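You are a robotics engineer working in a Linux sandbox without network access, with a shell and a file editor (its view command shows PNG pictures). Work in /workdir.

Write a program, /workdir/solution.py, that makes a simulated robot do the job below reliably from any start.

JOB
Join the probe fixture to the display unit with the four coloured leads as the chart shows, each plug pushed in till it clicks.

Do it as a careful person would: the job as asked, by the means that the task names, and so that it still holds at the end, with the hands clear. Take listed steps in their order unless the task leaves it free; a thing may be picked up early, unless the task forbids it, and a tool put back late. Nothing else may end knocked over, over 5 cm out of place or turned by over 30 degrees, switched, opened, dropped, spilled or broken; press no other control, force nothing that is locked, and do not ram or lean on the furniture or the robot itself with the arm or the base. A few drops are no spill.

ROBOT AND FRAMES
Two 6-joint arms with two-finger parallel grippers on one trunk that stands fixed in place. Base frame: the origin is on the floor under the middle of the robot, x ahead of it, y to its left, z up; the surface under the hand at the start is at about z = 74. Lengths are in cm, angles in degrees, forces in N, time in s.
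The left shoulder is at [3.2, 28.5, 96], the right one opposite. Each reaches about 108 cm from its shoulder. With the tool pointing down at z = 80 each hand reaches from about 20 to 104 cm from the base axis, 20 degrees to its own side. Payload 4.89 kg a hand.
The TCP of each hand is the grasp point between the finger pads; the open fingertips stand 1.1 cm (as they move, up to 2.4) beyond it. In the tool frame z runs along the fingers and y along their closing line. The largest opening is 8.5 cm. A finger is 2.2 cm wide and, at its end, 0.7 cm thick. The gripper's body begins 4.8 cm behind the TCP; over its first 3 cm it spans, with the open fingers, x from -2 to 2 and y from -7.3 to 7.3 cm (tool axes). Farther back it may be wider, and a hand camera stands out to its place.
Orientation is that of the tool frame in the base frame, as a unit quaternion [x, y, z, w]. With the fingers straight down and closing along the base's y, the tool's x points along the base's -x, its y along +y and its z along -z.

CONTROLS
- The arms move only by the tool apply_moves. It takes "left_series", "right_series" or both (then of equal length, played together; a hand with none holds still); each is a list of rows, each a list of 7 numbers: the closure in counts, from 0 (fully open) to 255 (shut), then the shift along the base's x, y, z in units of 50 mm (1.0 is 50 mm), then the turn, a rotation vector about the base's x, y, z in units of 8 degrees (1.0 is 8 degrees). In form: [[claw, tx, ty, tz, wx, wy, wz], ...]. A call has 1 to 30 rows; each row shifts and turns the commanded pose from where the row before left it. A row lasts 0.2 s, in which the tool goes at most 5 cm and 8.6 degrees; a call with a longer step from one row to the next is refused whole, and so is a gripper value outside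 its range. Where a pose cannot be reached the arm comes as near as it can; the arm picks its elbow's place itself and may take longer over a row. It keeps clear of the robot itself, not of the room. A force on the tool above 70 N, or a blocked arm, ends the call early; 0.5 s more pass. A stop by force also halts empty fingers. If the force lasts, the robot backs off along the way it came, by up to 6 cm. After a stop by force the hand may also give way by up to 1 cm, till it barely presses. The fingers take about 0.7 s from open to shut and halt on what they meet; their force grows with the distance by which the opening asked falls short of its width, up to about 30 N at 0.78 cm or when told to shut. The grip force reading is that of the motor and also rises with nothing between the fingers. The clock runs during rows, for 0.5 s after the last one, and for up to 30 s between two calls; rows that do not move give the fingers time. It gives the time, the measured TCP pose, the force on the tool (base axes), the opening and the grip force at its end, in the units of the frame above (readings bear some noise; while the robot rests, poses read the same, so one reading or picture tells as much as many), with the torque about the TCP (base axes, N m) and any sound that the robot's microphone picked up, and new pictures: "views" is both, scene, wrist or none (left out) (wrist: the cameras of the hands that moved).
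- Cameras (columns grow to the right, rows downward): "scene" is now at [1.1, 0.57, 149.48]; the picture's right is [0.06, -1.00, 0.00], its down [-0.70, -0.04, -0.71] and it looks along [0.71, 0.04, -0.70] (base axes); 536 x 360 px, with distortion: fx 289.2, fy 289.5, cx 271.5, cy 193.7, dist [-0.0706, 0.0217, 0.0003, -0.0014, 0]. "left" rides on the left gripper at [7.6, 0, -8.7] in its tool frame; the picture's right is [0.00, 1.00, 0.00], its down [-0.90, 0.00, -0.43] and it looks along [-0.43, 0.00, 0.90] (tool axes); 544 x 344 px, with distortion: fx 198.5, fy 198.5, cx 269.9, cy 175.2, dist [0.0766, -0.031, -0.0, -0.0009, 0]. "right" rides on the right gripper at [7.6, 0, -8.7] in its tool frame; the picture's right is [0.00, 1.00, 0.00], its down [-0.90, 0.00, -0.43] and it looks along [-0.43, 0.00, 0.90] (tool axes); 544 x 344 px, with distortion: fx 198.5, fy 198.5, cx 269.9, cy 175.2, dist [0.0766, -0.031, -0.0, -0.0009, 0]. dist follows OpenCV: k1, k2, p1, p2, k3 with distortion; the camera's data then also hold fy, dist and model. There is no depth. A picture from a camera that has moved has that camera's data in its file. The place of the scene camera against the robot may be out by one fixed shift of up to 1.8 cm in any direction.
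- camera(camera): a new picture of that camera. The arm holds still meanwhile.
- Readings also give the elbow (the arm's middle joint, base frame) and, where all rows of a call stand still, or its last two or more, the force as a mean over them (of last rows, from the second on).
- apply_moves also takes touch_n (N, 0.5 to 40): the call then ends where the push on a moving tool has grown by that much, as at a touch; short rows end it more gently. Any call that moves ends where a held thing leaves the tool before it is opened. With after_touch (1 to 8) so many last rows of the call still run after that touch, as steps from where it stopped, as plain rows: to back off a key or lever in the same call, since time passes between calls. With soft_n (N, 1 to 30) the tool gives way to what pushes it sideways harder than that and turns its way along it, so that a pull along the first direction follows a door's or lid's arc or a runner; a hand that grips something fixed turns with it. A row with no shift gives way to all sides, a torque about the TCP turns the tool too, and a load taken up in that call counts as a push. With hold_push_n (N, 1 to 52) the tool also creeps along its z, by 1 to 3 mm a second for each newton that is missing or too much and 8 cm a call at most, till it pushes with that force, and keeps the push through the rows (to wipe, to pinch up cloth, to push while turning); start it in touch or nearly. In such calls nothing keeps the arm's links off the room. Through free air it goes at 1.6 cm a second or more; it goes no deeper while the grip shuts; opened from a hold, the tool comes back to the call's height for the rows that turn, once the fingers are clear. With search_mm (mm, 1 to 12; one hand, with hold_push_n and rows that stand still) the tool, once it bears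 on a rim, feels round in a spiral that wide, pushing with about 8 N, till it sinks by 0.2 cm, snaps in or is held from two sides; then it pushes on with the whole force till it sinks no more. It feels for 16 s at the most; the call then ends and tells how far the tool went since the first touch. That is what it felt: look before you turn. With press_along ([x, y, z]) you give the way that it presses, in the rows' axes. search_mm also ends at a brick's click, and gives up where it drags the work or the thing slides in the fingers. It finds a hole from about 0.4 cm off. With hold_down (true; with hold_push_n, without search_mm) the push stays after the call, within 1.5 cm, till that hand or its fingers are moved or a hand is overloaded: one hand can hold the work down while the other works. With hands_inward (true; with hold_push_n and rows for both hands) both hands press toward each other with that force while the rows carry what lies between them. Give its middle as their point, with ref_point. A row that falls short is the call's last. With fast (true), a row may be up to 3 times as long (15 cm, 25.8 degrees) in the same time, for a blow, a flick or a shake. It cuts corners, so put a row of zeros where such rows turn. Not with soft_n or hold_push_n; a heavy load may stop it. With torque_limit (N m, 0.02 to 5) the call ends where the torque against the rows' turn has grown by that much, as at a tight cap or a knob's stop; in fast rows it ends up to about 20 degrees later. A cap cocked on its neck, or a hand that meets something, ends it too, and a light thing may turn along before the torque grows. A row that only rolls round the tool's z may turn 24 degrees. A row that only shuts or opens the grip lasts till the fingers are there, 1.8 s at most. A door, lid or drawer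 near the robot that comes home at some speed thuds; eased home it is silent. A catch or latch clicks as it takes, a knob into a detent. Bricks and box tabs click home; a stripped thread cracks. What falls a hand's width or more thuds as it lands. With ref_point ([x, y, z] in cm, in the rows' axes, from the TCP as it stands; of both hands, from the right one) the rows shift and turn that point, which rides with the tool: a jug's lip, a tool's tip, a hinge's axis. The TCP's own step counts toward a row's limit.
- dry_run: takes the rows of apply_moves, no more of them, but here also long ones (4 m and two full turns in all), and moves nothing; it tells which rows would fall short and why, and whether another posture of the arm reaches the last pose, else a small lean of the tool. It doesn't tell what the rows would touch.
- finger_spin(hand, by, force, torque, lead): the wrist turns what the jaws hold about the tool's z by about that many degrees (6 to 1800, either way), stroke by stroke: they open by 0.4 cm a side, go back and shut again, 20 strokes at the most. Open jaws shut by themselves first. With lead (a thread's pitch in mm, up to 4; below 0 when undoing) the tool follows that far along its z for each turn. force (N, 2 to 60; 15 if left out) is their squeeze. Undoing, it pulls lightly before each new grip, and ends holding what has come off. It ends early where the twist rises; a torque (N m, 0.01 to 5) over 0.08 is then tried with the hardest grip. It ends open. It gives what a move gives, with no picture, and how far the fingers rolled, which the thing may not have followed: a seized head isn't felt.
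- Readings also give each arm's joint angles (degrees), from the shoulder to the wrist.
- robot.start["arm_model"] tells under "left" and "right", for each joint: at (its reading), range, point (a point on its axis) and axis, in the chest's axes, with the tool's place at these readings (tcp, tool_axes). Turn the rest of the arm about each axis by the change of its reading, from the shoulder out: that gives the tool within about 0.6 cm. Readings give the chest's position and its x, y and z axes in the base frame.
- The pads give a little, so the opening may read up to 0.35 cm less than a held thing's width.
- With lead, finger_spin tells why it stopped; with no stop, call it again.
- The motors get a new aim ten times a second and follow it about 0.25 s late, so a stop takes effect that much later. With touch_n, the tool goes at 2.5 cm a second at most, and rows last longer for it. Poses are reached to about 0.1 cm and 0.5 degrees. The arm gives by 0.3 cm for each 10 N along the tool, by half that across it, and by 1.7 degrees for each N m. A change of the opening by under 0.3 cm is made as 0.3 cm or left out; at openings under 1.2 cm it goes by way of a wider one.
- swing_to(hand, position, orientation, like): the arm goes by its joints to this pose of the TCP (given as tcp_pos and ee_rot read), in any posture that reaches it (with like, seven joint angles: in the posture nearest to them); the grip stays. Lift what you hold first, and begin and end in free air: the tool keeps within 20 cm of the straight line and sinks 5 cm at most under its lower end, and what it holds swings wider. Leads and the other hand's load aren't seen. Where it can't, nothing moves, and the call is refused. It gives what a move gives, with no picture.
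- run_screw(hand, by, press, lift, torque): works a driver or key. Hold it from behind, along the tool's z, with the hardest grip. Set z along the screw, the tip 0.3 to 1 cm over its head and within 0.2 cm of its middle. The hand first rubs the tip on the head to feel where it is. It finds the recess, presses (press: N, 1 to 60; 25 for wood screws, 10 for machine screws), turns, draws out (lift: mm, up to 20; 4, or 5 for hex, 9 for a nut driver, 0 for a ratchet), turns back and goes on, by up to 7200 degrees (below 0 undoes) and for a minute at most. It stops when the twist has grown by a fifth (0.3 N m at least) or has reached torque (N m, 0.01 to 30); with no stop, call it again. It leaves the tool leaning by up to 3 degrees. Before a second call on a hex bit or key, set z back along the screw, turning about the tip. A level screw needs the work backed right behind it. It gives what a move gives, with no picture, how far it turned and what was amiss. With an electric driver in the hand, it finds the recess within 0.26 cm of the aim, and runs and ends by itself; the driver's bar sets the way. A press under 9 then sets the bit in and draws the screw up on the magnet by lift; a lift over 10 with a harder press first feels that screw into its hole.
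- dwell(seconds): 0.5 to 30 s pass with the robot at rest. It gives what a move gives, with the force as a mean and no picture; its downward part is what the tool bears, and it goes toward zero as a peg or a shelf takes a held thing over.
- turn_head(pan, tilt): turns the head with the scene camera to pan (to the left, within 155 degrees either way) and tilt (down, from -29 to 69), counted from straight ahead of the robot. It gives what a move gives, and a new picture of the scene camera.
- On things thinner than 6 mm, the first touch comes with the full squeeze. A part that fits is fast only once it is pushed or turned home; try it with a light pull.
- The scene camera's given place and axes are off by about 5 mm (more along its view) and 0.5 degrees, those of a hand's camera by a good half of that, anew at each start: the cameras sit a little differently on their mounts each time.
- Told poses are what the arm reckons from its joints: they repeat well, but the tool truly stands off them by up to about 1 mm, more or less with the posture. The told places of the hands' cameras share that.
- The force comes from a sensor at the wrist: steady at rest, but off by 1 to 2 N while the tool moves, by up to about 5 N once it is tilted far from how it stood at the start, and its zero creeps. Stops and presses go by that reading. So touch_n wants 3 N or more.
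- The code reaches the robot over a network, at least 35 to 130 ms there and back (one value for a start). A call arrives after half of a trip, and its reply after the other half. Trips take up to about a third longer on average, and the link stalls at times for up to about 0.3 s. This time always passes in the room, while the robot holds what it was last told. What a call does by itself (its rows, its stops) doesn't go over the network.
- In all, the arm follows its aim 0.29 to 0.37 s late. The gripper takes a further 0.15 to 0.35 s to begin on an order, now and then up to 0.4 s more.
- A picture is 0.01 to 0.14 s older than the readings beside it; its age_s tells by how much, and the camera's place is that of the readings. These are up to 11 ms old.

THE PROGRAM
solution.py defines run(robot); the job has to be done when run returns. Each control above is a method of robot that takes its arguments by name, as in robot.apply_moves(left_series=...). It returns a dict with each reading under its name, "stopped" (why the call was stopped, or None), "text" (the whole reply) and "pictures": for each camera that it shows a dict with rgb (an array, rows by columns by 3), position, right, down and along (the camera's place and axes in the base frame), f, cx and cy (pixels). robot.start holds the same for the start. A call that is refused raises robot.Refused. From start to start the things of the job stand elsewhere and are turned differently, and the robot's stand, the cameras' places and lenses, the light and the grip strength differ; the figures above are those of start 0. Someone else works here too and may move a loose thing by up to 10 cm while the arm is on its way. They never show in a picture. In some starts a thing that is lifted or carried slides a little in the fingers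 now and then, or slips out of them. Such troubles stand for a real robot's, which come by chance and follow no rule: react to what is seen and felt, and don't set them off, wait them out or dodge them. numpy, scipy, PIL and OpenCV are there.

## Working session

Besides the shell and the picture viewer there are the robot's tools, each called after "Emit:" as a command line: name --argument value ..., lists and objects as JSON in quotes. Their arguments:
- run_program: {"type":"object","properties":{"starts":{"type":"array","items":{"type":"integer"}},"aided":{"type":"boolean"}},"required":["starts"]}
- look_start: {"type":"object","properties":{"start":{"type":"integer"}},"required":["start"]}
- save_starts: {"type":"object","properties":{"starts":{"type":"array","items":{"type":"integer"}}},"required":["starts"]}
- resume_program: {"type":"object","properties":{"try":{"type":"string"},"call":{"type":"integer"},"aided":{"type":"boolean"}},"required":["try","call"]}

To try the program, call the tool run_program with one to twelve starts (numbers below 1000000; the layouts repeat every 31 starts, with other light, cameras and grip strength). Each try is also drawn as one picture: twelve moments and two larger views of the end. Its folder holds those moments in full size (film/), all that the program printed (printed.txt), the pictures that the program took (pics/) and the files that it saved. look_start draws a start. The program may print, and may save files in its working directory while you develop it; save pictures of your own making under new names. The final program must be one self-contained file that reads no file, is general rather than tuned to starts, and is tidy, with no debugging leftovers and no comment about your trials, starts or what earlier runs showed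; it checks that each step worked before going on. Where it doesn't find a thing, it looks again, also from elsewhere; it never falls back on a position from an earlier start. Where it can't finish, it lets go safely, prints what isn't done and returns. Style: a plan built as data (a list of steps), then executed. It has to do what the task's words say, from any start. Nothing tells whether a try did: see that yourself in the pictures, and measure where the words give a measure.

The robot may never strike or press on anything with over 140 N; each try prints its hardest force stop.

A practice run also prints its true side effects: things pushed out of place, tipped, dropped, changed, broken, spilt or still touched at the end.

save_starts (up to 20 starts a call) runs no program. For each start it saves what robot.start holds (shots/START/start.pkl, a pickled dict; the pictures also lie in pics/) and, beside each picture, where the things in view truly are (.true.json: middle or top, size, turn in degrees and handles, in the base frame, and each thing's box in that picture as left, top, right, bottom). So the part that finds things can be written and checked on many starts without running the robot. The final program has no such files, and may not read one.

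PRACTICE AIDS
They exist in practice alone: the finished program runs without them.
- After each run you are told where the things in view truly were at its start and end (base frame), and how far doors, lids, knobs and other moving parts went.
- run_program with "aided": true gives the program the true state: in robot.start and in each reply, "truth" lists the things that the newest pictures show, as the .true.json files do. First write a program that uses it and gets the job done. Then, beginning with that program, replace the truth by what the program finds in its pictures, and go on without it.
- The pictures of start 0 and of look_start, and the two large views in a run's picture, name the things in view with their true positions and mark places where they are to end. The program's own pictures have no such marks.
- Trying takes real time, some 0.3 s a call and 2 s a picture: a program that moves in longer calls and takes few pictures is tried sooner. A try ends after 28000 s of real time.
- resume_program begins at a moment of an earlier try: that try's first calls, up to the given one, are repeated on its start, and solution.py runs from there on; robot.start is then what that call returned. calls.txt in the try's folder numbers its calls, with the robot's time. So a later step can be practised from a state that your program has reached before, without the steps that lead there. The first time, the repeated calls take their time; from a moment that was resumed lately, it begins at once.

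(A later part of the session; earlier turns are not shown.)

```bash
cd /workdir; sed -n 420,860p dev/master.py
```

```text
    def move_together(self, routes, stride=4.0):
        """Moves through free air and checks that the hands arrived."""
        for _ in range(3):
            stopped = self.play(routes, stride)
            if stopped and "left the tool" not in stopped:
                raise Trouble("a move was stopped: " + stopped)
            routes = {hand: route[-1:] for hand, route in routes.items()}
            astray = [hand for hand, (end,) in routes.items()
                      if np.linalg.norm(self.pose(hand).point - end.point) > 0.25
                      or np.abs(np.subtract(self.pose(hand)[1:], end[1:])).max() > 1.5]
            if not astray:
                return
            for hand in astray:
                self.aim[hand] = self.pose(hand)
        raise Trouble(f"the {astray[0]} hand did not reach its pose")

    def trim(self, hand):
        """Takes out the little by which the hand stands off its aim."""
        goal, self.aim[hand] = self.aim[hand], self.pose(hand)
        self.play({hand: [goal]})

    def grip(self, hand, opening):
        self.closure[hand] = closure_for(opening)
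        self.play({hand: [self.aim[hand]]})

    def relax(self, hand):
        """Takes back whatever push the hand still exerts."""
        if np.linalg.norm(self.pose(hand).point - self.aim[hand].point) > 0.2:
            self.play({hand: [self.aim[hand]._replace(point=self.pose(hand).point)]}, stride=0.5)

    def look(self, camera, corrected=True):
        view = View(self.robot.camera(camera=camera)["pictures"][camera])
        return view.shifted(self.mount[camera]) if corrected and camera in self.mount else view


def hand_outline(opening):
    """Points on the outside of a hand, its camera and its wrist, in tool axes from the hold point."""
    half = opening / 2
    tip = 2.43 - HOLD - 0.018 * opening ** 2
    sections = np.array([(0, 1.1, half + 0.75), (0.7, 1.1, half + 1.35), (3.9, 1.1, half + 1.4), (4.4, 1.5, half + 3.2),
                         (9.4, 2.0, 6.5 + 0.2 * half), (11.0, 2.0, 6.0 + 0.3 * half), (12.5, 3.8, 4.0), (22, 4.0, 4.0),
                         (23, 6.0, 6.0), (30, 6.0, 6.0)])
    heights = np.union1d(sections[:, 0], np.arange(0, 30, 1.5))
    widths = [np.interp(heights, sections[:, 0], sections[:, k]) for k in (1, 2)]
    rim = [(x, y) for x in (-1, 0, 1) for y in (-1, -0.5, 0, 0.5, 1) if abs(x) == 1 or abs(y) == 1]
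    body = [np.c_[x * widths[0], y * widths[1], tip - heights] for x, y in rim]
    return np.concatenate(body + [lattice([-5.6, 6.5, 10.0], [-1.9, 1.9], [-10.8, -14.4])])


def clearance(poses, opening, things):
    """The least distance from a hand in any of these poses to any of the things."""
    outline = hand_outline(opening)
    points = np.concatenate([pose.point + outline @ pose.axes.T for pose in poses])
    return min(thing.distance(points).min() for thing in things)


# ---------------------------------------------------------------- finding plugs and cords

class Plug(namedtuple("Plug", "colour centre heading pitch roll", defaults=(0.0, 0.0))):
    """A plug: its barrel's centre, the way its pin points, and the roll of the hand that holds it."""

    @property
    def axes(self):
        """Columns: towards the pin, to the left, up."""
        return Rotation.from_euler("ZXY", [self.heading, self.roll, -self.pitch], degrees=True).as_matrix()

    def point(self, ahead):
        return self.centre + np.multiply.outer(ahead, self.axes[:, 0])


def in_sight(view, points, things):
    """Whether the bench at these points is neither under nor behind any of the things."""
    shares = np.linspace(0, 0.6, 40)
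    lines = points[..., None, :] + shares[:, None] * (view.position - points)[..., None, :]
    return np.min([thing.distance(lines).min(-1) for thing in things], 0) > 0.2


def bench_margin(view, tone, points):
    """How far inside the outline of the bench top in view the points lie."""
    xs, ys, step = np.arange(30, 112, 0.5), np.arange(-70, 80, 0.5), 0.5
    top = view.sample(bare_bench(tone), lattice(xs, ys, [BENCH_Z])).reshape(len(xs), len(ys)) > 0.5
    top = cv2.morphologyEx(top.astype(np.uint8), cv2.MORPH_OPEN, np.ones((5, 5)))
    count, parts, stats, _ = cv2.connectedComponentsWithStats(cv2.dilate(top, np.ones((7, 7))))
    if count < 2:
        return np.full(len(points), -np.inf)
    hull = cv2.convexHull(np.argwhere(top * (parts == 1 + np.argmax(stats[1:, cv2.CC_STAT_AREA]))).astype(np.int32))
    cells = (points[:, :2] - [xs[0], ys[0]]) / step
    return step * np.array([cv2.pointPolygonTest(hull, cell.tolist(), True) for cell in cells])


def spot_plugs(view, colour, things):
    """Plugs of one colour that lie on the bench, as (score, plug), the likeliest first."""
    tone = tones(view)
    share = ramp(colour_share(tone, colour), 0.15, 0.65)
    black = ramp(-tone.max(-1), 0.45, 1.0)
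    step, height = 0.2, BENCH_Z + BARREL_RADIUS
    xs, ys = np.arange(30, 112, step), np.arange(-70, 80, step)
    grid = lattice(xs, ys, [height]).reshape(len(xs), len(ys), 3)
    thick = smooth(view.sample(share, grid), 0.55 / step)
    bare = smooth(view.sample(bare_bench(tone), grid), 3.0 / step)
    peaks = np.argwhere((thick == cv2.dilate(thick, np.ones((11, 11)))) & (thick > 0.45) & (bare > 0.25))
    peaks = peaks[np.argsort(-thick[tuple(peaks.T)])[:60]]
    centres = grid[tuple(peaks.T)]
    centres = centres[bench_margin(view, tone, centres) > 0.5]
    terms = [(share, 1.0, lattice([-1.1, -0.4, 0.4, 1.1], [-0.42, 0, 0.42], [0])),
             (share, -0.5, lattice([-0.8, 0, 0.8], [-1.35, 1.35], [0])),
             (share, -0.4, lattice([2.3, 2.8], [-0.3, 0, 0.3], [0])),
             (share, -0.2, lattice([-2.3], [-0.4, 0, 0.4], [0])),
             (black, 0.35, lattice([-2.0, -2.3], [0], [0])),
             (share, 0.15, lattice([-3.2, -3.8], [0], [0]))]
    found = []
    for centre in centres[in_sight(view, centres, things)][:12]:
        poses = [*centre[:2], 0] + lattice(np.arange(-1, 1.1, 0.25), np.arange(-1, 1.1, 0.25), np.arange(-180, 180, 10))
        for spread in (0.25, 0.0):
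            origins = np.c_[poses[:, :2], np.full(len(poses), height)]
            score = sum(weight * view.sample(image, place(spots, origins, poses[:, 2])).mean(1)
                        for image, weight, spots in terms)
            best = poses[np.argmax(score)]
            steps = np.linspace(-spread, spread, 7)
            poses = best + lattice(steps, steps, 36 * steps)
        found.append((float(score.max()), Plug(colour, np.array([best[0], best[1], height]), wrap(best[2]))))
    return apart(sorted(found, key=lambda item: -item[0]))


def apart(scored):
    """Of (score, plug) pairs, best first, those that are not a second sighting of an earlier one."""
    kept = []
    for score, plug in scored:
        if all(np.linalg.norm(plug.centre - other.centre) > 2.5 for _, other in kept):
            kept.append((score, plug))
    return kept


def outline_distance(view, plug, rings, pixels):
    """Pixels' distance outside the picture of a round part, given as (place on the axis, radius) pairs."""
    turns = np.linspace(0, 2 * np.pi, 48, endpoint=False)
    circle = np.c_[np.cos(turns), np.sin(turns)] @ plug.axes[:, 1:].T
    rim = view.project(np.concatenate([plug.point(ahead) + radius * circle for ahead, radius in rings]))
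    hull = cv2.convexHull(rim.astype(np.float32), returnPoints=False).ravel()
    edges = np.roll(rim[hull], -1, 0) - rim[hull]
    normals = edges[:, ::-1] * [1, -1] / np.maximum(np.linalg.norm(edges, axis=1), 1e-9)[:, None]
    return (pixels @ normals.T - (rim[hull] * normals).sum(1)).max(1)


BARREL = [(-BARREL_HALF, 0.65), (0.1 - BARREL_HALF, BARREL_RADIUS),
          (BARREL_HALF - 0.1, BARREL_RADIUS), (BARREL_HALF, 0.65)]
RELIEF = [(-BARREL_HALF, 0.42), (-BARREL_HALF - RELIEF_LENGTH, 0.3)]
CORD_START = [(-BARREL_HALF - RELIEF_LENGTH, 0.36), (-BARREL_HALF - RELIEF_LENGTH - 2, 0.7)]


def fit_plug(view, guess, doubts):
    """Fits the barrel's outline to a close picture; returns the plug and the share of misfit.

    The doubts say how far the guess may be off: ahead, left, up, in heading and in pitch.
    """
    share = colour_share(tones(view), guess.colour)
    everywhere = lattice(np.arange(share.shape[1]), np.arange(share.shape[0]))

    def varied(x):
        return Plug(guess.colour, guess.centre + guess.axes @ x[:3], guess.heading + x[3], guess.pitch + x[4])

    x = np.zeros(6)
    scale = np.r_[doubts, 0.3]
    for margin, blur in ((9, 2.0), (4, 0.0)):
        plug = varied(x)
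        pixels = everywhere[np.abs(everywhere - view.project(plug.centre)).max(1) < 60]
        inside = outline_distance(view, plug, BARREL, pixels)
        pixels = pixels[(inside < margin) & (outline_distance(view, plug, CORD_START, pixels) > 1)]
        if len(pixels) < 50:
            return guess, 1.0
        rows, columns = pixels[:, 1].astype(int), pixels[:, 0].astype(int)
        full = max(np.percentile(share[rows, columns], 88), 0.45)
        seen = ramp(share / full, 0.1, 0.75)
        seen = (smooth(seen, blur) if blur else seen)[rows, columns]
        softness = 0.55 * np.hypot(0.7, blur)
        from_behind = (view.position - plug.point(-BARREL_HALF)) @ plug.axes[:, 0] < 0

        def errors(y):
            trial = varied(y)
            cover = 0.5 - 0.5 * np.tanh((outline_distance(view, trial, BARREL, pixels) - y[5]) / (2 * softness))
            if from_behind:
                cover *= 0.5 + 0.5 * np.tanh((outline_distance(view, trial, RELIEF, pixels) + y[5]) / (2 * softness))
            return np.r_[(cover - seen) / 0.3, y / scale]

        fit = least_squares(errors, x, x_scale=scale, loss="soft_l1", max_nfev=30)
        x = fit.x
    wrong = np.abs(0.3 * fit.fun[:len(pixels)]) > 0.5
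    return varied(x), wrong.sum() / max(seen.sum(), 1.0)


def vividness(view, colour):
    """How bright and pure a lead's colour is at each pixel, which tells it from dark things of the same hue."""
    a, b = CHROMA[colour]
    tint = np.exp([a, 0, b]) - np.exp([a, 0, b]).mean()
    return np.maximum((view.rgb / bench_colour(view)) @ (tint / np.linalg.norm(tint)), 0).astype(np.float32)


def fit_plug_ends(view, guess, doubts):
    """Fits a held or seated plug to its barrel's front edge and the start of its cord; None if they are not seen.

    The doubts say how far the guess may be off: ahead, left, up and in pitch.
    """
    back = -BARREL_HALF - RELIEF_LENGTH
    marks = np.array([[BARREL_HALF, 0, BARREL_RADIUS], [back, 0, CORD_RADIUS]])
    step, cells = 0.05, np.arange(-62, 63)
    around = lattice(step * cells, step * cells, [0]).reshape(len(cells), len(cells), 3)
    likely = np.exp(-0.5 * ((around[..., 0] / 2.0) ** 2 + (around[..., 1] / (doubts[1] + 0.3)) ** 2))
    likely[(np.abs(around) > 2.4).any(-1)] = 0
    image, seen = vividness(view, guess.colour), []
    for mark in marks:
        patch = guess.centre + (mark + around) @ guess.axes.T
        vivid = view.sample(image, patch)
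        fall = -np.gradient(cv2.GaussianBlur(vivid, (0, 0), sigmaX=0.2 / step, sigmaY=0.12 / step), axis=0)
        row, column = np.unravel_index(np.argmax(fall * likely), fall.shape)
        if fall[row, column] / step < 0.08:
            return None
        across = vivid[row - 12:row - 4].mean(0) * (np.abs(cells - cells[column]) * step < 1.1)
        weight = ramp(across / across.max(), 0.4, 0.7)
        column = weight @ np.arange(len(cells)) / weight.sum()
        row += np.argmax(fall[row - 4:row + 5, round(column)]) - 4
        seen.append(view.project(weight @ patch[row] / weight.sum()))

    def varied(x):
        return guess._replace(centre=guess.centre + guess.axes @ x[:3], pitch=guess.pitch + x[3])

    def errors(x):
        plug = varied(x)
        misses = view.project(plug.centre + marks @ plug.axes.T) - seen
        return np.r_[misses.ravel() / [0.7, 0.7, 2.0, 0.7], x / doubts]

    fit = least_squares(errors, np.zeros(4))
    return varied(fit.x) if fit.cost < 25 else None


def socket_marks(view, unit, colours):
    """Where each socket is seen to be by its open hole, and by a plug of its colour in it; NaN where unseen."""
    holes, plugs = np.full((2, len(colours), 3), np.nan)
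    for k, (offset, socket, colour) in enumerate(zip(SOCKET_OFFSETS, unit.sockets(), colours)):
        near = [hole for _, hole in holes_in(view, unit, offset, offset, 1.4)
                if np.abs(unit.local(hole) - unit.local(socket)).max() < 1.5]
        if near:
            holes[k] = view.on_plane(view.project(near[0]), socket)
        seated = Plug(colour, socket - BARREL_HALF * level(unit.heading), unit.heading)
        if plug := fit_plug_ends(view, seated, (1.0, 0.8, 0.02, 3)):
            plugs[k] = plug.point(BARREL_HALF)
    return holes, plugs


def fit_to_marks(unit, marks):
    """The unit shifted and turned onto the marks of its sockets."""
    seen = ~np.isnan(marks[:, 0])

    def moved(x):
        return Thing(unit.name, unit.origin + [x[0], x[1], 0], unit.heading + x[2])

    def errors(x):
        return np.r_[(moved(x).sockets() - marks)[seen, :2].ravel() / 0.12, x / [1, 1, 3]]

    return moved(least_squares(errors, np.zeros(3), loss="soft_l1").x)


def follow_unit(view, unit, colours, filled):
    """Seeks a unit near its known place by its sockets, of which some should be filled.

    Returns how many sockets were recognised, the unit, and the marks of the holes and of the plugs.
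    """
    results = []
    for shift in sorted(lattice([-1.6, 0, 1.6], [-1.6, 0, 1.6], [0]), key=np.linalg.norm):
        found = Thing(unit.name, unit.point(shift), unit.heading)
        for _ in range(3):
            holes, plugs = socket_marks(view, found, colours)
            marks = np.where((filled | np.isnan(holes[:, 0]))[:, None] & ~np.isnan(plugs), plugs, holes)
            guess, found = found, fit_to_marks(found, marks)
            if found.offset_from(guess) < 0.3:
                break
        count = (np.linalg.norm(np.array([holes, plugs]) - found.sockets(), axis=2) < 0.45).any(0).sum()
        results.append((count, found, holes, plugs))
        if count == len(colours):
            break
    return max(results, key=lambda result: result[0])


def edge_margin(views, points):
    """How far the points lie behind the bench's front edge: the line with bare top behind it and none before it."""
    lines = lattice(np.arange(25, 80, 0.5), [0], [BENCH_Z], np.arange(-20, 21, 2))
    band = lattice(np.arange(0.5, 4), np.arange(-45, 56, 2.5), [0])
    behind, before = (place(band * [side, 1, 1], lines[:, :3], lines[:, 3]) for side in (1, -1))
    score = 0
    for view in views:
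        bare = bare_bench(tones(view))
        score += np.maximum(view.sample(bare, behind) - view.sample(bare, before, 1.0), 0).sum(1)
    edge = lines[np.argmax(score)]
    return (points - edge[:3]) @ level(edge[3])


def other_leads(tone, colour):
    """How much each pixel shows of any lead but the one of this colour."""
    return ramp(np.max([colour_share(tone, other) for other in COLOURS if other != colour], 0), 0.2, 0.5)


def open_bench(views, colour, points):
    """How surely the bench at these points is bare but for this colour's own lead; below 0 on other leads."""
    free, taken = [], []
    for view in views:
        tone = tones(view)
        own_lead = cv2.dilate(ramp(colour_share(tone, colour), 0.1, 0.3), np.ones((5, 5)))
        free.append(view.sample(np.maximum(bare_bench(tone), own_lead), points))
        taken.append(view.sample(other_leads(tone, colour), points))
    return np.max(free, 0) - 2 * np.max(taken, 0)


def cords_at(view, plug, spots):
    """The other leads that cover spots given as (ahead, left, up) from the plug: {colour: place}."""
    spots, tone = place(spots, plug.centre, plug.heading), tones(view)
    covered = {colour: view.sample(colour_share(tone, colour), spots) > 0.5
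               for colour in COLOURS if colour != plug.colour}
    return {colour: spots[cover].mean(0) for colour, cover in covered.items() if cover.sum() > 8}


def cords_beside(view, plug, margin):
    """The other leads within a margin of where the fingers close on the plug."""
    along, across = np.arange(-1.7 - margin, 1.1, 0.15), np.arange(0.9, 1.55 + margin, 0.1)
    return cords_at(view, plug, lattice(along, np.r_[-across, across], [-0.3]))


def cords_across(view, plug):
    """The other leads that lie on top of the plug's barrel."""
    return cords_at(view, plug, lattice(np.arange(-1.5, 1.1, 0.15), np.arange(-0.4, 0.41, 0.1), [0.7]))


def cord_stretches(view, colour, plug, reach):
    """Places and headings where a cord lies alone on the bench within reach of a plug, the nearest first."""
    tone = tones(view)
    share, bare = ramp(colour_share(tone, colour), 0.15, 0.6), bare_bench(tone)
    steps = np.arange(-reach, reach, 0.2)
    spots = np.r_[plug.centre[:2], BENCH_Z + CORD_RADIUS] + lattice(steps, steps, [0])
    spots = spots[view.sample(share, spots) > 0.8]
    spots = spots[np.linalg.norm(spots[:, None] - plug.point(np.array([-1.6, 0, 2.5])), axis=2).min(1) > 3.1]
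    if not len(spots):
        return []
    headings = np.arange(-90, 90, 10.0)
    origins, headings = np.repeat(spots, len(headings), 0), np.tile(headings, len(spots))
    on_cord = place(lattice([-1.5, -0.7, 0.7, 1.5], [0], [0]), origins, headings)
    beside = place(lattice([-1.2, 0, 1.2], [-2.0, -1.4, -0.8, 0.8, 1.4, 2.0], [0]), origins, headings)
    score = view.sample(share, on_cord).min(1) * view.sample(bare, beside).mean(1) ** 2
    good = np.flatnonzero(score > 0.6)
    if len(good):
        pinched = place(lattice(np.arange(-2.4, 2.5, 0.6), np.arange(-1.4, 1.5, 0.2), [0]),
                        origins[good], headings[good])
        good = good[view.sample(other_leads(tone, colour), pinched).max(1) < 0.4]
    good = good[np.argsort(np.linalg.norm(origins[good] - plug.centre, axis=1) - 10 * score[good])]
    return list(zip(origins[good], headings[good]))


# ---------------------------------------------------------------- reading the chart

def lettering(grey, light_on_dark):
    """A label's lettering, cut to its extent and brought to a fixed size, or None if there is none."""
    grey = smooth(grey if light_on_dark else -grey, 1.0)
    ground = np.median(np.r_[grey[0], grey[-1], grey[:, 0], grey[:, -1]])
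    contrast = np.percentile(grey, 99) - ground
    if contrast < 12:
        return None
    ink = ramp(grey - ground, 0.1 * contrast, contrast)
    count, parts, stats, _ = cv2.connectedComponentsWithStats((ink > 0.4).astype(np.uint8))
    letters = [k for k in range(1, count) if 0.3 < stats[k, cv2.CC_STAT_HEIGHT] / len(grey) < 0.98
               and stats[k, cv2.CC_STAT_AREA] > 0.15 * stats[1:, cv2.CC_STAT_AREA].max()]
    if not letters:
        return None
    x, y, width, height = cv2.boundingRect(np.isin(parts, letters).astype(np.uint8))
    shape = smooth(cv2.resize(ink[y:y + height, x:x + width], (48, 24), interpolation=cv2.INTER_AREA), 1.2)
    shape -= shape.mean()
    return shape / np.linalg.norm(shape)


def socket_labels(view, unit):
    """The lettering over each of a unit's sockets, from left to right."""
    half = 2.2 if unit.name == "fixture" else 1.2
    grids = [panel_grid(unit, offset + np.arange(half, -half, -0.04), SOCKET_HEIGHT + np.arange(2.75, 0.98, -0.04))
             for offset in SOCKET_OFFSETS]
    return [lettering(view.sample(view.rgb.mean(-1), grid), unit.name == "fixture") for grid in grids]


def chart_rows(view, chart):
    """For each lead colour, the lettering at the left and at the right end of its line on the chart."""
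    tone, step, rows = tones(view), 0.08, {}
    left, up = np.arange(12, -12, -step), np.arange(23, 0, -step)
    face = chart.point(on_chart(left, up)).reshape(len(left), len(up), 3)
    for colour in COLOURS:
        line = view.sample(colour_share(tone, colour), face) > 0.4
        count, parts, stats, _ = cv2.connectedComponentsWithStats(line.astype(np.uint8))
        if count < 2:
            return None
        cells = np.argwhere(parts == 1 + np.argmax(stats[1:, cv2.CC_STAT_AREA]))
        first, last = cells[:, 0].min(), cells[:, 0].max()
        if (last - first) * step < 15:
            return None
        ends = [(left[first], up[int(np.median(cells[cells[:, 0] < first + 30, 1]))], 9.4, 0.5),
                (left[last], up[int(np.median(cells[cells[:, 0] > last - 30, 1]))], -2.5, -7.5)]
        rows[colour] = []
        for edge, middle, start, stop in ends:
            across, down = edge + np.arange(start, stop, -step), middle + np.arange(1.6, -1.6, -step)
            box = chart.point(on_chart(across, down)).reshape(len(across), len(down), 3).transpose(1, 0, 2)
            rows[colour].append(lettering(view.sample(view.rgb.mean(-1), box), False))
    return rows


def match_labels(wanted, labels):
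    """For each wanted lettering the number of the label that looks like it, or None if that is unclear."""
    if any(shape is None for shape in [*wanted, *labels]):
        return None
    likeness = np.array([[np.sum(a * b) for b in labels] for a in wanted])
    orders = sorted(itertools.permutations(range(len(labels))),
                    key=lambda order: -likeness[range(len(order)), order].sum())
    best, second = (likeness[range(len(order)), order] for order in orders[:2])
    return orders[0] if best.min() > 0.45 and best.sum() - second.sum() > 0.1 else None


# ---------------------------------------------------------------- the job

UNIT_OF = {"left": "fixture", "right": "display"}
OPEN, STRADDLE, NARROW = 8.5, 2.8, 2.2      # openings: for looking, round a plug, and in tight places
GRIP_BACK = 0.4                 # the pads sit this far behind the barrel's centre
HOVER = 7.75                    # height over the bench from which a hand looks at a plug
LINE_UP = 3.7                   # distance from home at which plug and hole are looked at together
PROBE_BACK = 1.9                # distance from home at which the pin is clear of the panel
SHALLOW = 0.78                  # height of a hold point whose upright fingers pass over the cords on the bench
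EDGE_ZONE = 12.0                # within this distance of the bench's edge, a loose lead is not moved towards it
HANDS_APART = 31.0
# Where a pin is tried when it meets the panel, as (left, up) from the hole as seen.
PROBES = [[(0, 0), (0, -0.22), (0, 0.22)],
          [(0, 0), (0.22, -0.1), (-0.22, -0.1), (0.22, 0.15), (-0.22, 0.15)],
          [(0, 0), (0, -0.45), (0, 0.45), (0.45, 0), (-0.45, 0)]]


def partner(hand):
    return HANDS[1 - HANDS.index(hand)]


class Grip(namedtuple("Grip", "colour offset lean")):
    """How a plug sits in a hand: its centre from the hold point (tool axes) and the lean that levels it."""
```

```bash
cd /workdir; sed -n 860,1200p dev/master.py
```

```text
    """How a plug sits in a hand: its centre from the hold point (tool axes) and the lean that levels it."""

    @staticmethod
    def of(plug, pose):
        return Grip(plug.colour, (plug.centre - pose.point) @ pose.axes, pose.lean - plug.pitch)

    @staticmethod
    def proper(colour):
        return Grip(colour, np.array([GRIP_BACK, 0, 0]) @ tool_axes(0, LEAN), LEAN)

    def sound(self):
        """Whether the pads cover enough of the barrel for a firm push, and leave enough of it to go home."""
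        ahead, _, up = tool_axes(0, self.lean) @ self.offset
        return -0.3 < ahead < 1.4 and up > -0.6 and abs(self.lean - LEAN) < 18

    def plug(self, pose):
        return Plug(self.colour, pose.point + pose.axes @ self.offset, pose.heading, pose.lean - self.lean, pose.roll)

    def pose(self, centre, heading, roll=0.0):
        return Pose(centre - tool_axes(heading, self.lean, roll) @ self.offset, heading, self.lean, roll)


class Job:
    """What is known about the bench, and the steps that a plan is made of."""

    def __init__(self, robot):
        self.robot, self.hands = robot, Hands(robot)
        self.things = {}        # name: Thing, as best known
        self.glimpses = {}      # name: Thing, as the scene camera saw it
        self.sightings = {}     # unit name: [(view, hole pixels)]
        self.doubted = set()    # hands whose unit has had to be sought again
        self.wiring = {}        # (colour, hand): number of the socket on that hand's unit
        self.seated = set()     # (colour, hand)
        self.held = {}          # hand: Grip
        self.left_at = {}       # (colour, hand): Plug, where it was when the fingers last opened
        self.goes = Counter()   # (colour, hand): goes at the plug since it was last held
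        self.begun = Counter()  # colour: how often its lead was begun
        self.views = []         # of the bench, as last surveyed

    def unit(self, hand):
        return self.things[UNIT_OF[hand]]

    def socket(self, colour, hand):
        return self.unit(hand).sockets()[self.wiring[colour, hand]]

    def obstacles(self):
        plugs = [Thing("seated plug", self.socket(colour, hand), self.unit(hand).heading)
                 for colour, hand in self.seated]
        return [*self.things.values(), *plugs]

    # -- getting about

    def room(self, poses, opening):
        return clearance(poses, opening, self.obstacles()) if self.things else np.inf

    def route(self, hand, goal, start=None):
        """Poses that lead to the goal clear of the things: straight if it can be, else over or round them."""
        start = start or self.hands.aim[hand]
        opening = max(self.hands.opening(hand), (255 - self.hands.closure[hand]) / 30)
        needed = min(2.5, self.room([start], opening) - 0.1, self.room([goal], opening) - 0.1)
        ways = []
        for lift, back in [(0, 0), (5, 0), (5, 5), (10, 5), (10, 10), (16, 8), (24, 12)]:
            height = max(start.point[2], goal.point[2], BENCH_Z + 4 + lift)
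            via = [pose._replace(point=np.r_[pose.point[:2] - [back, 0], height]) for pose in (start, goal) if lift]
            poses = [start, *via, goal]
            passed = [a.blend(b, share) for a, b in zip(poses, poses[1:]) for share in np.linspace(0, 1, 14)]
            room = self.room(passed, opening)
            if room >= needed:
                return poses[1:]
            ways.append((room, poses[1:]))
        return max(ways, key=lambda way: way[0])[1]

    def travel(self, hand, goal):
        self.make_way(hand, goal)
        self.hands.move(hand, *self.route(hand, goal))

    def make_way(self, hand, goal):
        """Sends the other hand aside if it is empty and too near this hand's goal."""
        idle = partner(hand)
        if idle not in self.held and (goal.point - self.hands.aim[idle].point)[1] * SIDE[hand] < HANDS_APART - 4:
            aside = self.station(idle)
            aside.point[1] = SIDE[idle] * max(aside.point[1] * SIDE[idle], goal.point[1] * SIDE[idle] + HANDS_APART + 4)
            self.hands.move(idle, *self.route(idle, aside))

    def station(self, hand):
        """Where a hand waits, with the bench in its camera's view."""
        units = np.array([self.unit(each).origin for each in HANDS])
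        return Pose(np.array([units[:, 0].min() - 26, units[:, 1].mean() + 27 * SIDE[hand], BENCH_Z + 28]), 0.0, 10.0)

    def go_to_stations(self, hands=HANDS):
        self.hands.move_together({hand: self.route(hand, self.station(hand)) for hand in hands})

    def park(self):
        """Takes both hands out of the scene camera's way."""
        self.hands.move_together({hand: self.route(hand, Pose(np.array([38, 42 * SIDE[hand], BENCH_Z + 25]), 0.0, 0.0))
                                  for hand in HANDS})

    def try_look(self, hand, pose, margin=2.0):
        """The hand camera's uncorrected view from a pose, or None if the hand cannot get there."""
        if self.room([pose], OPEN) < margin or not self.hands.reaches(hand, *self.route(hand, pose)):
            return None
        self.hands.closure[hand] = closure_for(OPEN)
        self.travel(hand, pose)
        return self.hands.look(hand, corrected=False)

    # -- finding out how things stand

    def find_things(self):
        """Finds the units and the chart with the scene camera; later on, follows those that have been moved."""
        self.park()
        pan, tilt = self.robot.start["head pan, tilt"]
        missing = ["fixture", "display", "chart"]
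        for turn in (None, (0, 42), (pan + 18, tilt), (pan - 18, tilt)):
            if turn:
                self.robot.turn_head(pan=turn[0], tilt=turn[1])
            view = self.hands.look("scene")
            for thing in filter(None, [locate(view, name) for name in missing]):
                missing.remove(thing.name)
                earlier, known = self.glimpses.get(thing.name, thing), self.things.get(thing.name, thing)
                if known is thing or thing.offset_from(earlier) > 2.3:
                    self.things[thing.name] = Thing(thing.name, known.origin + thing.origin - earlier.origin,
                                                    known.heading + thing.heading - earlier.heading)
                    self.glimpses[thing.name] = thing
            if not missing:
                return
        raise Trouble("not found: " + ", ".join(missing))

    def measure_unit(self, hand):
        """Looks at the hand's unit from several sides, which gives its sockets and the camera's error."""
        name, seen = UNIT_OF[hand], []
        looks = [(0, 25, 29), (30, 22, 22), (0, 42, 21), (-30, 22, 22), (0, 0, 19), (0, 20, 18),
                 (15, 30, 26), (-15, 30, 26), (0, 10, 26), (45, 10, 24), (-45, 10, 24)]
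        for turn, lean, distance in looks:
            unit = self.things[name]
            pose = looking_at(unit.point([0, 0, SOCKET_HEIGHT + 0.06 * distance]), unit.heading + turn, lean, distance)
            view = self.try_look(hand, pose, 2.0 if seen else 4.0)
            holes = view and find_sockets(view.shifted(self.hands.mount[hand]), unit, 1.5 if len(seen) > 1 else 4.0)
            if holes is None:
                continue
            fitted, mount, misfit = fit_unit(unit, seen + [(view, holes)])
            if misfit.max() < 1.5:
                seen.append((view, holes))
                self.things[name], self.hands.mount[hand] = fitted, mount
            if len(seen) == 6:
                break
        if len(seen) < 3:
            raise Trouble(f"the sockets of the {name} were not found")
        self.sightings[name] = seen
        self.go_to_stations([hand])

    def read_chart(self):
        """Matches the chart's labels with those over the sockets."""
        chart = self.things["chart"]
        reader = "right" if chart.origin[1] < 0 else "left"
        for turn, lean, distance in ((0, 35, 36), (12, 28, 42), (-12, 42, 32), (0, 50, 40)):
            pose = looking_at(chart.point(on_chart([0], [22])[0]), chart.heading + turn, lean, distance)
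            view = self.try_look(reader, pose, 3.0)
            if view is None:
                continue
            view = view.shifted(self.hands.mount[reader])
            self.things["chart"] = locate(view, "chart", chart) or chart
            rows = chart_rows(view, self.things["chart"])
            for end, hand in enumerate(HANDS if rows else ()):
                for sight, _ in reversed(self.sightings[UNIT_OF[hand]]):
                    labels = socket_labels(sight.shifted(self.hands.mount[hand]), self.unit(hand))
                    order = match_labels([rows[colour][end] for colour in COLOURS], labels)
                    if order:
                        self.wiring.update({(colour, hand): k for colour, k in zip(COLOURS, order)})
                        break
            if len(self.wiring) == 2 * len(COLOURS):
                return
        raise Trouble("the chart could not be read")

    def survey(self):
        """Takes views of the bench from both stations."""
        self.hands.closure = {hand: closure_for(OPEN) for hand in HANDS}
        self.go_to_stations()
        self.views = [self.hands.look(hand) for hand in HANDS]

    def open_ends(self, colour):
        return [hand for hand in HANDS if (colour, hand) not in self.seated]

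    def loose_plugs(self, colour, least_score=1.05):
        """The lead's plugs that were seen on the bench, the leftmost first."""
        found = [item for view in self.views for item in spot_plugs(view, colour, self.obstacles())]
        found = apart(sorted(found, key=lambda item: -item[0]))
        plugs = [plug for score, plug in found[:len(self.open_ends(colour))] if score > least_score]
        return sorted(plugs, key=lambda plug: -plug.centre[1])

    def lead_order(self):
        """The unfinished leads: those begun, then those with a cornered socket, then those nearest the units."""
        middle = np.mean([self.unit(hand).point([-5, 0, 0]) for hand in HANDS], 0)

        def rank(colour):
            roll = max(abs(self.home(hand, Grip.proper(colour)).roll) for hand in self.open_ends(colour))
            distance = min([np.linalg.norm(plug.centre - middle) for plug in self.loose_plugs(colour)], default=np.inf)
            return self.begun[colour] // 3, not self.begun[colour], -max(roll, 20), distance

        return sorted(filter(self.open_ends, COLOURS), key=rank)

    def seek(self, colour):
        """The lead's loose plugs by the hand that is to take them; looks from more places while one is missing."""
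        self.survey()
        further = [(hand, *offset) for offset in ((6, -17, 0), (16, 8, 0), (12, 4, -50)) for hand in HANDS]
        while len(plugs := self.loose_plugs(colour, 1.05 if further else 0.85)) < len(self.open_ends(colour)):
            if not further:
                self.draw_out_hidden(colour, plugs)
                raise Trouble(f"a {colour} plug was not found")
            hand, ahead, outward, heading = further.pop(0)
            pose = Pose(self.station(hand).moved(ahead, outward * SIDE[hand], -5).point, heading * SIDE[hand], 0.0)
            if view := self.try_look(hand, pose):
                self.views.append(view.shifted(self.hands.mount[hand]))
        return dict(zip(self.open_ends(colour), plugs))

    def draw_out_hidden(self, colour, seen):
        """Tows a plug that is not in sight away from where it was left."""
        for hand in self.open_ends(colour):
            plug = self.left_at.get((colour, hand))
            if plug and all(np.linalg.norm(plug.centre - each.centre) > 8 for each in seen):
                self.draw_cord(hand, colour, plug)

    def unit_viewpoint(self, hand):
        """A pose from which the hand's camera sees all sockets of its unit, with or without a plug in the fingers."""
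        unit = self.unit(hand)
        poses = [Pose(unit.point([-5.5 - back, 0, SOCKET_HEIGHT + 8 + back]), unit.heading) for back in range(5)]
        return max(poses, key=lambda pose: min(self.room([pose], STRADDLE), 2.0))

    def check_unit(self, hand):
        """Sees from the unit's viewpoint whether it has shifted, and follows it.

        Returns the colours whose sockets are seen empty, and how far each plug that is seen in its socket stands out.
        """
        colours = sorted(COLOURS, key=lambda colour: self.wiring[colour, hand])
        filled = np.array([(colour, hand) in self.seated for colour in colours])
        count, unit, holes, plugs = follow_unit(self.hands.look(hand), self.unit(hand), colours, filled)
        if count < (2 if hand in self.doubted else len(colours)):
            self.doubted.add(hand)
            raise Trouble(f"the {unit.name} is not where it was")
        if unit.offset_from(self.unit(hand)) > 0.3:
            self.things[unit.name] = unit
        stand_out = {colour: -ahead for colour, ahead in zip(colours, unit.local(plugs)[:, 0]) if -1.6 < ahead < 0.35}
        open_holes = np.linalg.norm(holes - unit.sockets(), axis=1) < 0.4
        return [colour for colour, seen in zip(colours, open_holes) if seen and colour not in stand_out], stand_out

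    # -- taking plugs and laying them down

    def can_grasp(self, hand, grasp, opening=STRADDLE):
        above = grasp.withdrawn(2.5).at_height(BENCH_Z + HOVER)
        way = [grasp, grasp.withdrawn(2.5), grasp.withdrawn(2.5).blend(above, 0.5), above]
        return abs(grasp.heading) < 140 and self.room(way, opening) > 0.4 and self.hands.reaches(hand, above, grasp)

    def grasp_for(self, hand, plug, shallow=False):
        """The proper grasp where there is room for it, else the least awkward one; None if there is none."""
        tilts = ([] if shallow else [(0, LEAN, 0), (180, 10, 0)]) + [(0, 0, 0), (180, 0, 0)]
        tilts += [(flip, 0, side * roll) for roll in (8, 15, 22) for flip in (0, 180) for side in (1, -1)]
        for flip, lean, roll in tilts:
            grasp = Pose(plug.point(-GRIP_BACK if lean == LEAN else 0), wrap(plug.heading + flip), lean, roll)
            if lean == LEAN or (shallow and not roll):
                grasp = grasp.at_height(BENCH_Z + (SHALLOW if shallow else BARREL_RADIUS))
            else:
                lowest = (grasp.point + hand_outline(2 * BARREL_RADIUS + 0.3) @ grasp.axes.T)[:, 2].min()
                grasp = grasp.withdrawn(max(BENCH_Z - lowest, -0.15))
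            if self.can_grasp(hand, grasp, NARROW if roll else STRADDLE):
                return grasp
        return None

    def hover(self, hand, grasp):
        self.hands.closure[hand] = closure_for(NARROW if grasp.roll else STRADDLE)
        self.travel(hand, grasp.withdrawn(2.5 if grasp.roll else 0).at_height(BENCH_Z + HOVER))

    def approach(self, hand, plug):
        """Brings the hand over the plug, following it if it has been moved; returns it and the view from there."""
        for _ in range(4):
            grasp = self.grasp_for(hand, plug)
            if grasp is None:
                return plug, None
            self.hover(hand, grasp)
            view = self.hands.look(hand)
            earlier, plug = plug, self.plug_in_view(view, plug)
            if np.linalg.norm(plug.centre - earlier.centre) < 1.5 and abs(wrap(plug.heading - earlier.heading)) < 15:
                return plug, view
        raise Trouble(f"the {plug.colour} plug does not stay in place")

    def plug_in_view(self, view, plug):
        found = [(score - 0.03 * np.linalg.norm(seen.centre - plug.centre), seen)
                 for score, seen in spot_plugs(view, plug.colour, self.obstacles())]
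        score, seen = max(found, key=lambda item: item[0], default=(0, None))
        if score < 0.8:
            raise Trouble(f"the {plug.colour} plug is not where it was seen")
        fitted, misfit = fit_plug(view, seen, (0.5, 0.5, 0.03, 8, 1))
        return (fitted if misfit < 0.3 else seen)._replace(pitch=0.0)

    def pinch(self, hand, grasp, opening):
        """Lowers the fingers gently to the grasp and shuts them, unless they come down on something."""
        self.hands.closure[hand] = closure_for(opening)
        above = grasp.withdrawn(2.5) if grasp.roll else grasp.moved(up=2.5)
        high = above.at_height(max(BENCH_Z + HOVER, above.point[2] + 2))
        self.hands.move(hand, *self.route(hand, high), above, stride=2.5)
        self.hands.play({hand: [grasp]}, stride=0.3, touch_n=8 if grasp.roll else 4.5)
        if self.hands.pose(hand).point[2] < grasp.point[2] + 0.45:
            self.hands.grip(hand, 0)

    def holds_plug(self, hand):
        return abs(self.hands.opening(hand) - 2 * BARREL_RADIUS + 0.08) < 0.22

    def take(self, hand, plug):
        """Takes a plug ready for plugging in and returns True, or else does what will make that easier.

        The first two goes heed the cords at the plug: a cord beside it calls for a shallow grasp and a better place,
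        one across it for drawing the two apart. The next two use narrow fingers, the fifth tows the plug elsewhere.
        """
        end = plug.colour, hand
        go = self.goes[end] % 5
        self.goes[end] += 1
        plug, view = self.approach(hand, plug) if go < 4 else (plug, None)
        beside = cords_beside(view, plug, 0.8 * go) if view and go < 2 else {}
        across = [colour for colour in beside if colour in cords_across(view, plug)]
        shallow = bool(beside) or go == 3
        grasp = self.grasp_for(hand, plug, shallow) if view and not across else None
        if grasp is None:
            if joined := [colour for colour in across if not self.open_ends(colour)]:
                self.draw_cord(hand, joined[0], plug, heading_of(beside[joined[0]] - plug.point(-0.6)))
            else:
                self.draw_cord(hand, plug.colour, plug)
            return False
        proper = grasp.lean == LEAN
        if not proper:
            self.let_go()
        self.pinch(hand, grasp, NARROW if grasp.roll or shallow or go == 2 else STRADDLE)
        if not self.holds_plug(hand):
            self.release(hand)
            self.let_go()
            return False
        if not shallow:
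            self.goes[end] = 0
        pose = self.hands.pose(hand)
        self.held[hand] = Grip.of(plug._replace(heading=pose.heading), pose)
        if not proper:
            self.lay_down(hand, wrap(plug.heading - pose.heading))
        return proper
```

```bash
cd /workdir; sed -n 1200,1516p dev/master.py
```

```text
    def cord_grasp(self, hand, colour, plug, reach):
        """A grasp on a cord where it lies alone, sought near the plug and then farther in; None if there is none."""
        for inward in range(0, reach, 25):
            poses = [looking_at(plug.centre - [back, inward * SIDE[hand], 0], 0.0, 0.0, 26 + back)
                     for back in (0, 4, 8, 12)]
            if view := next(filter(None, (self.try_look(hand, pose) for pose in poses)), None):
                for point, along in cord_stretches(view.shifted(self.hands.mount[hand]), colour, plug, reach)[:600:3]:
                    grasp = Pose(np.r_[point[:2], BENCH_Z + 0.3], along, 0.0)
                    if self.can_grasp(hand, grasp):
                        return grasp
        return None

    def draw_cord(self, hand, colour, plug, heading=None):
        """Takes a cord near a plug, if it can, and draws it with this heading, or else so as to tow the plug clear."""
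        self.let_go()
        grasp = self.cord_grasp(hand, colour, plug, 50 if heading is None else 12)
        if grasp is None:
            return
        if heading is None:
            near_things = self.room([grasp], STRADDLE) < 10
            heading = heading_of(level(heading_of(grasp.point - plug.centre)) + near_things * level(180.0))
        if goal := self.draw_goal(colour, grasp, heading):
            self.hover(hand, grasp)
            self.pinch(hand, grasp, STRADDLE)
            self.hands.play({hand: [grasp.moved(up=2), goal.moved(up=2), goal.moved(up=0.6)]}, stride=1.0, touch_n=6)
            self.release(hand)

    def draw_goal(self, colour, grasp, heading):
        """Where to draw a cord with about this heading, clear of the things and of the bench's edge; or None."""
        goals = [grasp._replace(point=grasp.point + length * level(heading + turn))
                 for length in (6, 3) for turn in (0, 25, -25, 50, -50, 75, -75)]
        here, *margins = edge_margin(self.views, np.array([pose.point for pose in [grasp, *goals]]))
        least = min(here - 0.3, EDGE_ZONE if self.open_ends(colour) else 3.0)
        goals = [goal for goal, margin in zip(goals, margins) if margin >= least]
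        return max(goals, key=lambda goal: min(1.0, self.room([goal], STRADDLE)), default=None)

    def free_spot(self, hand, twist):
        """The nearest pose that puts the held plug on open bench; twist is the plug's heading less the hand's."""
        grip, pose = self.held[hand], self.hands.aim[hand]
        heading = np.clip(wrap(pose.heading + twist), -100, 100)
        steps = np.arange(-18, 18.1)
        spots = np.r_[pose.point[:2], BENCH_Z + BARREL_RADIUS] + lattice(steps, steps, [0])
        footprint = lattice(np.arange(-3, 3.1, 0.6), np.arange(-2.7, 2.8, 0.3), [-0.5])
        score = open_bench(self.views, grip.colour, place(footprint, spots, np.full(len(spots), heading))).mean(1)
        score += 0.3 * open_bench(self.views, grip.colour, spots[:, None] + lattice([-6, 6], [-6, 6], [0])).mean(1)
        score -= 0.008 * np.linalg.norm(spots - pose.point, axis=1)
        score -= 0.04 * np.maximum(EDGE_ZONE - edge_margin(self.views, spots), 0)
        if (grip.colour, partner(hand)) in self.seated:
            score -= np.linalg.norm(spots - self.socket(grip.colour, partner(hand)), axis=1) > CORD_LENGTH - 12
        elif partner(hand) in self.held:
            gaps = spots - self.hands.aim[partner(hand)].point
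            score -= (np.linalg.norm(gaps, axis=1) > CORD_LENGTH - 4) | (gaps[:, 1] * SIDE[hand] < HANDS_APART - 4)
        spots = spots[np.argsort(-score)]
        spot = next((spot for spot in spots if self.room([Pose(spot, heading)], STRADDLE) > 2.0), spots[0])
        return grip.pose(spot + 0.1 * UP, wrap(heading - twist))

    def lay_down(self, hand, twist=0.0):
        """Sets the held plug down on open bench and lets go."""
        if self.hands.opening(hand) > 0.3:
            self.hands.relax(hand)
            pose, spot = self.hands.aim[hand], self.free_spot(hand, twist)
            self.make_way(hand, spot)
            lifted = pose.at_height(max(pose.point[2] + 1, BENCH_Z + 5))
            way = self.route(hand, spot.at_height(lifted.point[2]), lifted)
            self.hands.play({hand: [lifted, *way]}, stride=2.0, touch_n=10)
            self.hands.play({hand: [self.hands.aim[hand].at_height(spot.point[2])]}, stride=0.4, touch_n=4.5)
        self.release(hand)

    def release(self, hand):
        """Opens the fingers a little and draws them up."""
        self.hands.relax(hand)
        self.hands.grip(hand, NARROW if abs(self.hands.aim[hand].roll) > 10 else STRADDLE)
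        if grip := self.held.pop(hand, None):
            self.left_at[grip.colour, hand] = grip.plug(self.hands.pose(hand))
        pose = self.hands.aim[hand].withdrawn(3)
        self.hands.move(hand, pose, pose.moved(up=4), stride=2.0)

    def let_go(self):
        for hand in list(self.held):
            if self.hands.aim[hand].point[2] < BENCH_Z + 2:
                self.release(hand)
            else:
                self.lay_down(hand)

    # -- plugging in

    def home(self, hand, grip=None):
        """The hand's pose with its plug right in, rolled about the plug where a neighbour is in the way."""
        grip, unit = grip or self.held[hand], self.unit(hand)
        centre = self.socket(grip.colour, hand) - BARREL_HALF * level(unit.heading)
        others = [thing for thing in self.obstacles() if thing is not unit]

        def room(roll):
            pose = Grip.proper(grip.colour).pose(centre, unit.heading, roll)
            return min(1.0, clearance([pose, pose.moved(-PROBE_BACK)], NARROW, others)) - 0.015 * abs(roll)

        return grip.pose(centre, unit.heading, max(range(-48, 49, 6), key=room))

    def line_up_pose(self, hand):
        """A little before the socket, and to one side if it is in a corner."""
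        home = self.home(hand)
        poses = [home.moved(-LINE_UP, side) for side in (0, 0.5, -0.5, 1, -1, 1.5, -1.5)]
        return max(poses, key=lambda pose: min(1.0, self.room([pose], NARROW)))

    def carry(self, plan):
        """Moves held plugs along the routes that plan() gives, stopping if a cord snags.

        A hand that has lost its plug goes back to its station, and the other goes on.
        """
        while True:
            if lost := [hand for hand in self.held if self.hands.opening(hand) < 0.8]:
                for hand in lost:
                    self.release(hand)
                self.go_to_stations(lost)
            routes = plan()
            stopped = routes and self.hands.play(routes, stride=2.0, touch_n=10)
            if all(self.hands.opening(hand) >= 0.8 for hand in self.held):
                if stopped:
                    raise Trouble("a cord snagged")
                return

    def carry_to(self, hand, *goals):
        """Takes one held plug through these poses; returns whether it is still held."""
        self.make_way(hand, goals[-1])
        self.carry(lambda: {hand: [*self.route(hand, goals[0]), *goals[1:]]} if hand in self.held else {})
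        return hand in self.held

    def routes_to_units(self):
        """For the held plugs: up from the bench and before their units, the right hand waiting aside."""
        goals, routes = {hand: self.unit_viewpoint(hand) for hand in self.held}, {}
        if len(goals) == 2:
            leftmost = min(goals["left"].point[1], self.home("left").moved(-6).point[1])
            goals["right"] = goals["right"].moved(-4, min(0, leftmost - HANDS_APART - goals["right"].point[1]), -4)
            while self.room([goals["right"]], STRADDLE) < 5:
                goals["right"] = goals["right"].moved(-1)
        for hand, goal in goals.items():
            self.make_way(hand, goal)
            pose = self.hands.aim[hand]
            lifted = pose.moved(-2).at_height(BENCH_Z + 7) if pose.point[2] < BENCH_Z + 6 else pose
            way = self.route(hand, goal, lifted)
            routes[hand] = [lifted, *(way if len(way) > 1 else [lifted, goal, goal])]
        return routes

    def line_up(self, hand):
        """Sees how the plug sits in the fingers and where its hole is; returns the pose with the plug home."""
        view, pose, unit = self.hands.look(hand), self.hands.pose(hand), self.unit(hand)
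        colour = self.held[hand].colour
        plug = fit_plug_ends(view, self.held[hand].plug(pose), (0.25, 0.1, 0.13, 8))
        if plug is None or not Grip.of(plug, pose).sound():
            raise Trouble(f"the {colour} plug has slid in the fingers")
        self.held[hand] = Grip.of(plug, pose)
        offset, socket, home = SOCKET_OFFSETS[self.wiring[colour, hand]], self.socket(colour, hand), self.home(hand)
        holes = [hole for _, hole in holes_in(view, unit, offset, offset, 0.5) if np.linalg.norm(hole - socket) < 0.6]
        return home._replace(point=home.point + holes[0] - socket) if holes else home

    @contextmanager
    def unit_steadied(self, hand):
        """The display unit is light, so the other hand holds it down while a plug is pushed into it."""
        helper, unit, press = partner(hand), self.unit(hand), None
        if unit.name == "display" and helper not in self.held:
            top = unit.point([8, 5 * SIDE[helper], OUTLINES["display"][-1][2][1] + 1.2])
            poses = [Pose(top, unit.heading - turn * SIDE[helper], lean)
                     for turn, lean in ((65, 45), (50, 45), (35, 50))]
            press = next((pose for pose in poses
                          if self.hands.reaches(helper, *self.route(helper, pose.moved(up=4)), pose)), None)
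        if press is None:
            yield
            return
        try:
            self.hands.closure[helper] = closure_for(0)
            self.hands.move(helper, *self.route(helper, press.moved(up=4)), press, stride=3.0)
            self.hands.play({helper: [press]}, rest=9, hold_push_n=22, press_along=[0, 0, -1], hold_down=True)
            yield
        finally:
            self.hands.aim[helper] = self.hands.pose(helper)
            self.hands.move(helper, press.moved(up=4), *self.route(helper, self.station(helper), press.moved(up=4)))

    def push_home(self, hand, home):
        """Pushes in stages, harder as long as the pin goes on in; returns whether the plug clicked."""
        for depth, force, needed in ((-0.4, 13, -1.0), (1.2, 23, -0.65), (2.0, 33, np.inf)):
            self.hands.play({hand: [home.moved(depth)]}, stride=0.15, touch_n=force)
            reached = (self.hands.pose(hand).point - home.point) @ level(home.heading)
            if self.hands.heard("snap"):
                return True
            if reached < needed or not self.holds_plug(hand):
                return False

    def plug_in(self, hand):
        """From just before the socket: feels the pin into the hole, pushes till it clicks, and lets go."""
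        colour = self.held[hand].colour
        with self.unit_steadied(hand):
            for probes in PROBES:
                self.hands.move(hand, self.line_up_pose(hand), stride=1.0)
                home = self.line_up(hand)
                for left, up in probes:
                    aim = home.moved(0, left, up)
                    self.hands.move(hand, aim.moved(-PROBE_BACK), stride=1.0)
                    self.hands.trim(hand)
                    if self.push_home(hand, aim):
                        self.seated.add((colour, hand))
                        self.release(hand)
                        return
                    self.hands.move(hand, aim.moved(-PROBE_BACK), stride=0.5)
                    if not self.holds_plug(hand):
                        raise Trouble(f"the {colour} plug was lost at its socket")
            self.hands.move(hand, self.line_up_pose(hand), stride=1.0)
        raise Trouble(f"the {colour} plug did not go into its socket")

    def deliver(self, hand):
        """Brings the held plug to its socket and plugs it in, unless it slips away."""
        if self.carry_to(hand, self.unit_viewpoint(hand)):
            self.check_unit(hand)
            before = self.line_up_pose(hand)
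            if self.carry_to(hand, before.withdrawn(4), before):
                self.plug_in(hand)
                self.go_to_stations([hand])

    def join(self, colour):
        """Plugs in the loose ends of a lead, holding both at once where it can so that neither swings about."""
        self.begun[colour] += 1
        for _ in range(7):
            plugs = self.seek(colour)
            grasps = {hand: self.grasp_for(hand, plug) for hand, plug in plugs.items()}
            awkward_first = sorted(plugs, key=lambda hand: grasps[hand] is not None and grasps[hand].lean == LEAN)
            for hand in awkward_first:
                gap = (plugs[hand].centre - self.hands.aim[partner(hand)].point)[1] * SIDE[hand]
                if (self.held and gap < HANDS_APART) or not self.take(hand, plugs[hand]):
                    break
            self.carry(self.routes_to_units)
            for hand in HANDS:
                if hand in self.held:
                    self.deliver(hand)
            if not self.open_ends(colour):
                return
        raise Trouble(f"the {colour} lead is not plugged in")

    def check_plugs(self, hand):
        """Looks at the plugs in the hand's unit: reopens those that are out, and plugs in those that hang loose."""
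        self.hands.closure[hand] = closure_for(OPEN)
        self.travel(hand, self.unit_viewpoint(hand))
        empty, stand_out = self.check_unit(hand)
        self.seated -= {(colour, hand) for colour in COLOURS if colour in empty or stand_out.get(colour, 0) > 0.3}
        for colour, out in stand_out.items():
            if (colour, hand) not in self.seated:
                self.held[hand] = Grip.proper(colour)
                grasp = self.home(hand).moved(-out)
                self.pinch(hand, grasp, NARROW if grasp.roll else STRADDLE)
                if self.holds_plug(hand):
                    self.plug_in(hand)
                else:
                    self.release(hand)
        self.go_to_stations([hand])

    def stand_clear(self):
        """Lets go of whatever is held and draws both hands back from the work."""
        self.let_go()
        for hand in HANDS:
            self.hands.aim[hand] = self.hands.pose(hand)
            if self.hands.aim[hand].point[2] < BENCH_Z + HOVER - 1:
                self.release(hand)
        if len(self.sightings) == len(HANDS):
            self.go_to_stations()
        else:
            self.park()


# ---------------------------------------------------------------- the plan

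Step = namedtuple("Step", "action arguments", defaults=[()])
ROUNDS, TIME_LIMIT = 14, 2400.0
UNREADABLE = (ValueError, LookupError, ArithmeticError, cv2.error)      # what a picture that makes no sense raises


def preparation(job):
    """Steps that find out what is not known yet."""
    plan = [Step(Job.find_things)]
    plan += [Step(Job.measure_unit, [hand]) for hand in HANDS if UNIT_OF[hand] not in job.sightings]
    if len(job.wiring) < len(HANDS) * len(COLOURS):
        plan.append(Step(Job.read_chart))
    if job.begun:
        plan += [Step(Job.check_plugs, [hand]) for hand in HANDS]
    return plan + [Step(Job.survey)]


def wiring(job):
    """Steps that join the unfinished leads and check every plug."""
    plan = [Step(Job.join, [colour]) for colour in job.lead_order()]
    return plan + [Step(Job.check_plugs, [hand]) for hand in HANDS]


def execute(job, plan):
    """Carries out the steps in turn, up to the first that fails; returns whether all of them worked."""
    for action, arguments in plan:
        try:
            action(job, *arguments)
        except (Trouble, job.robot.Refused, *UNREADABLE) as trouble:
            print(f"{' '.join([action.__name__, *arguments])}: {trouble}")
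            return False
    return True


def run(robot):
    job = Job(robot)
    for _ in range(ROUNDS):
        worked = execute(job, preparation(job)) and execute(job, wiring(job))
        if not execute(job, [Step(Job.stand_clear)]):
            execute(job, [Step(Job.stand_clear)])
        undone = [f"{colour} plug of the {UNIT_OF[hand]}" for colour in COLOURS for hand in job.open_ends(colour)]
        if (worked and not undone) or job.hands.reading["t"] > TIME_LIMIT:
            break
    if undone:
        print("Not plugged in: " + ", ".join(undone))
    elif worked:
        print("All four leads are plugged in as the chart shows.")
    else:
        print("All plugs have clicked, but the last look at them is not done.")
```

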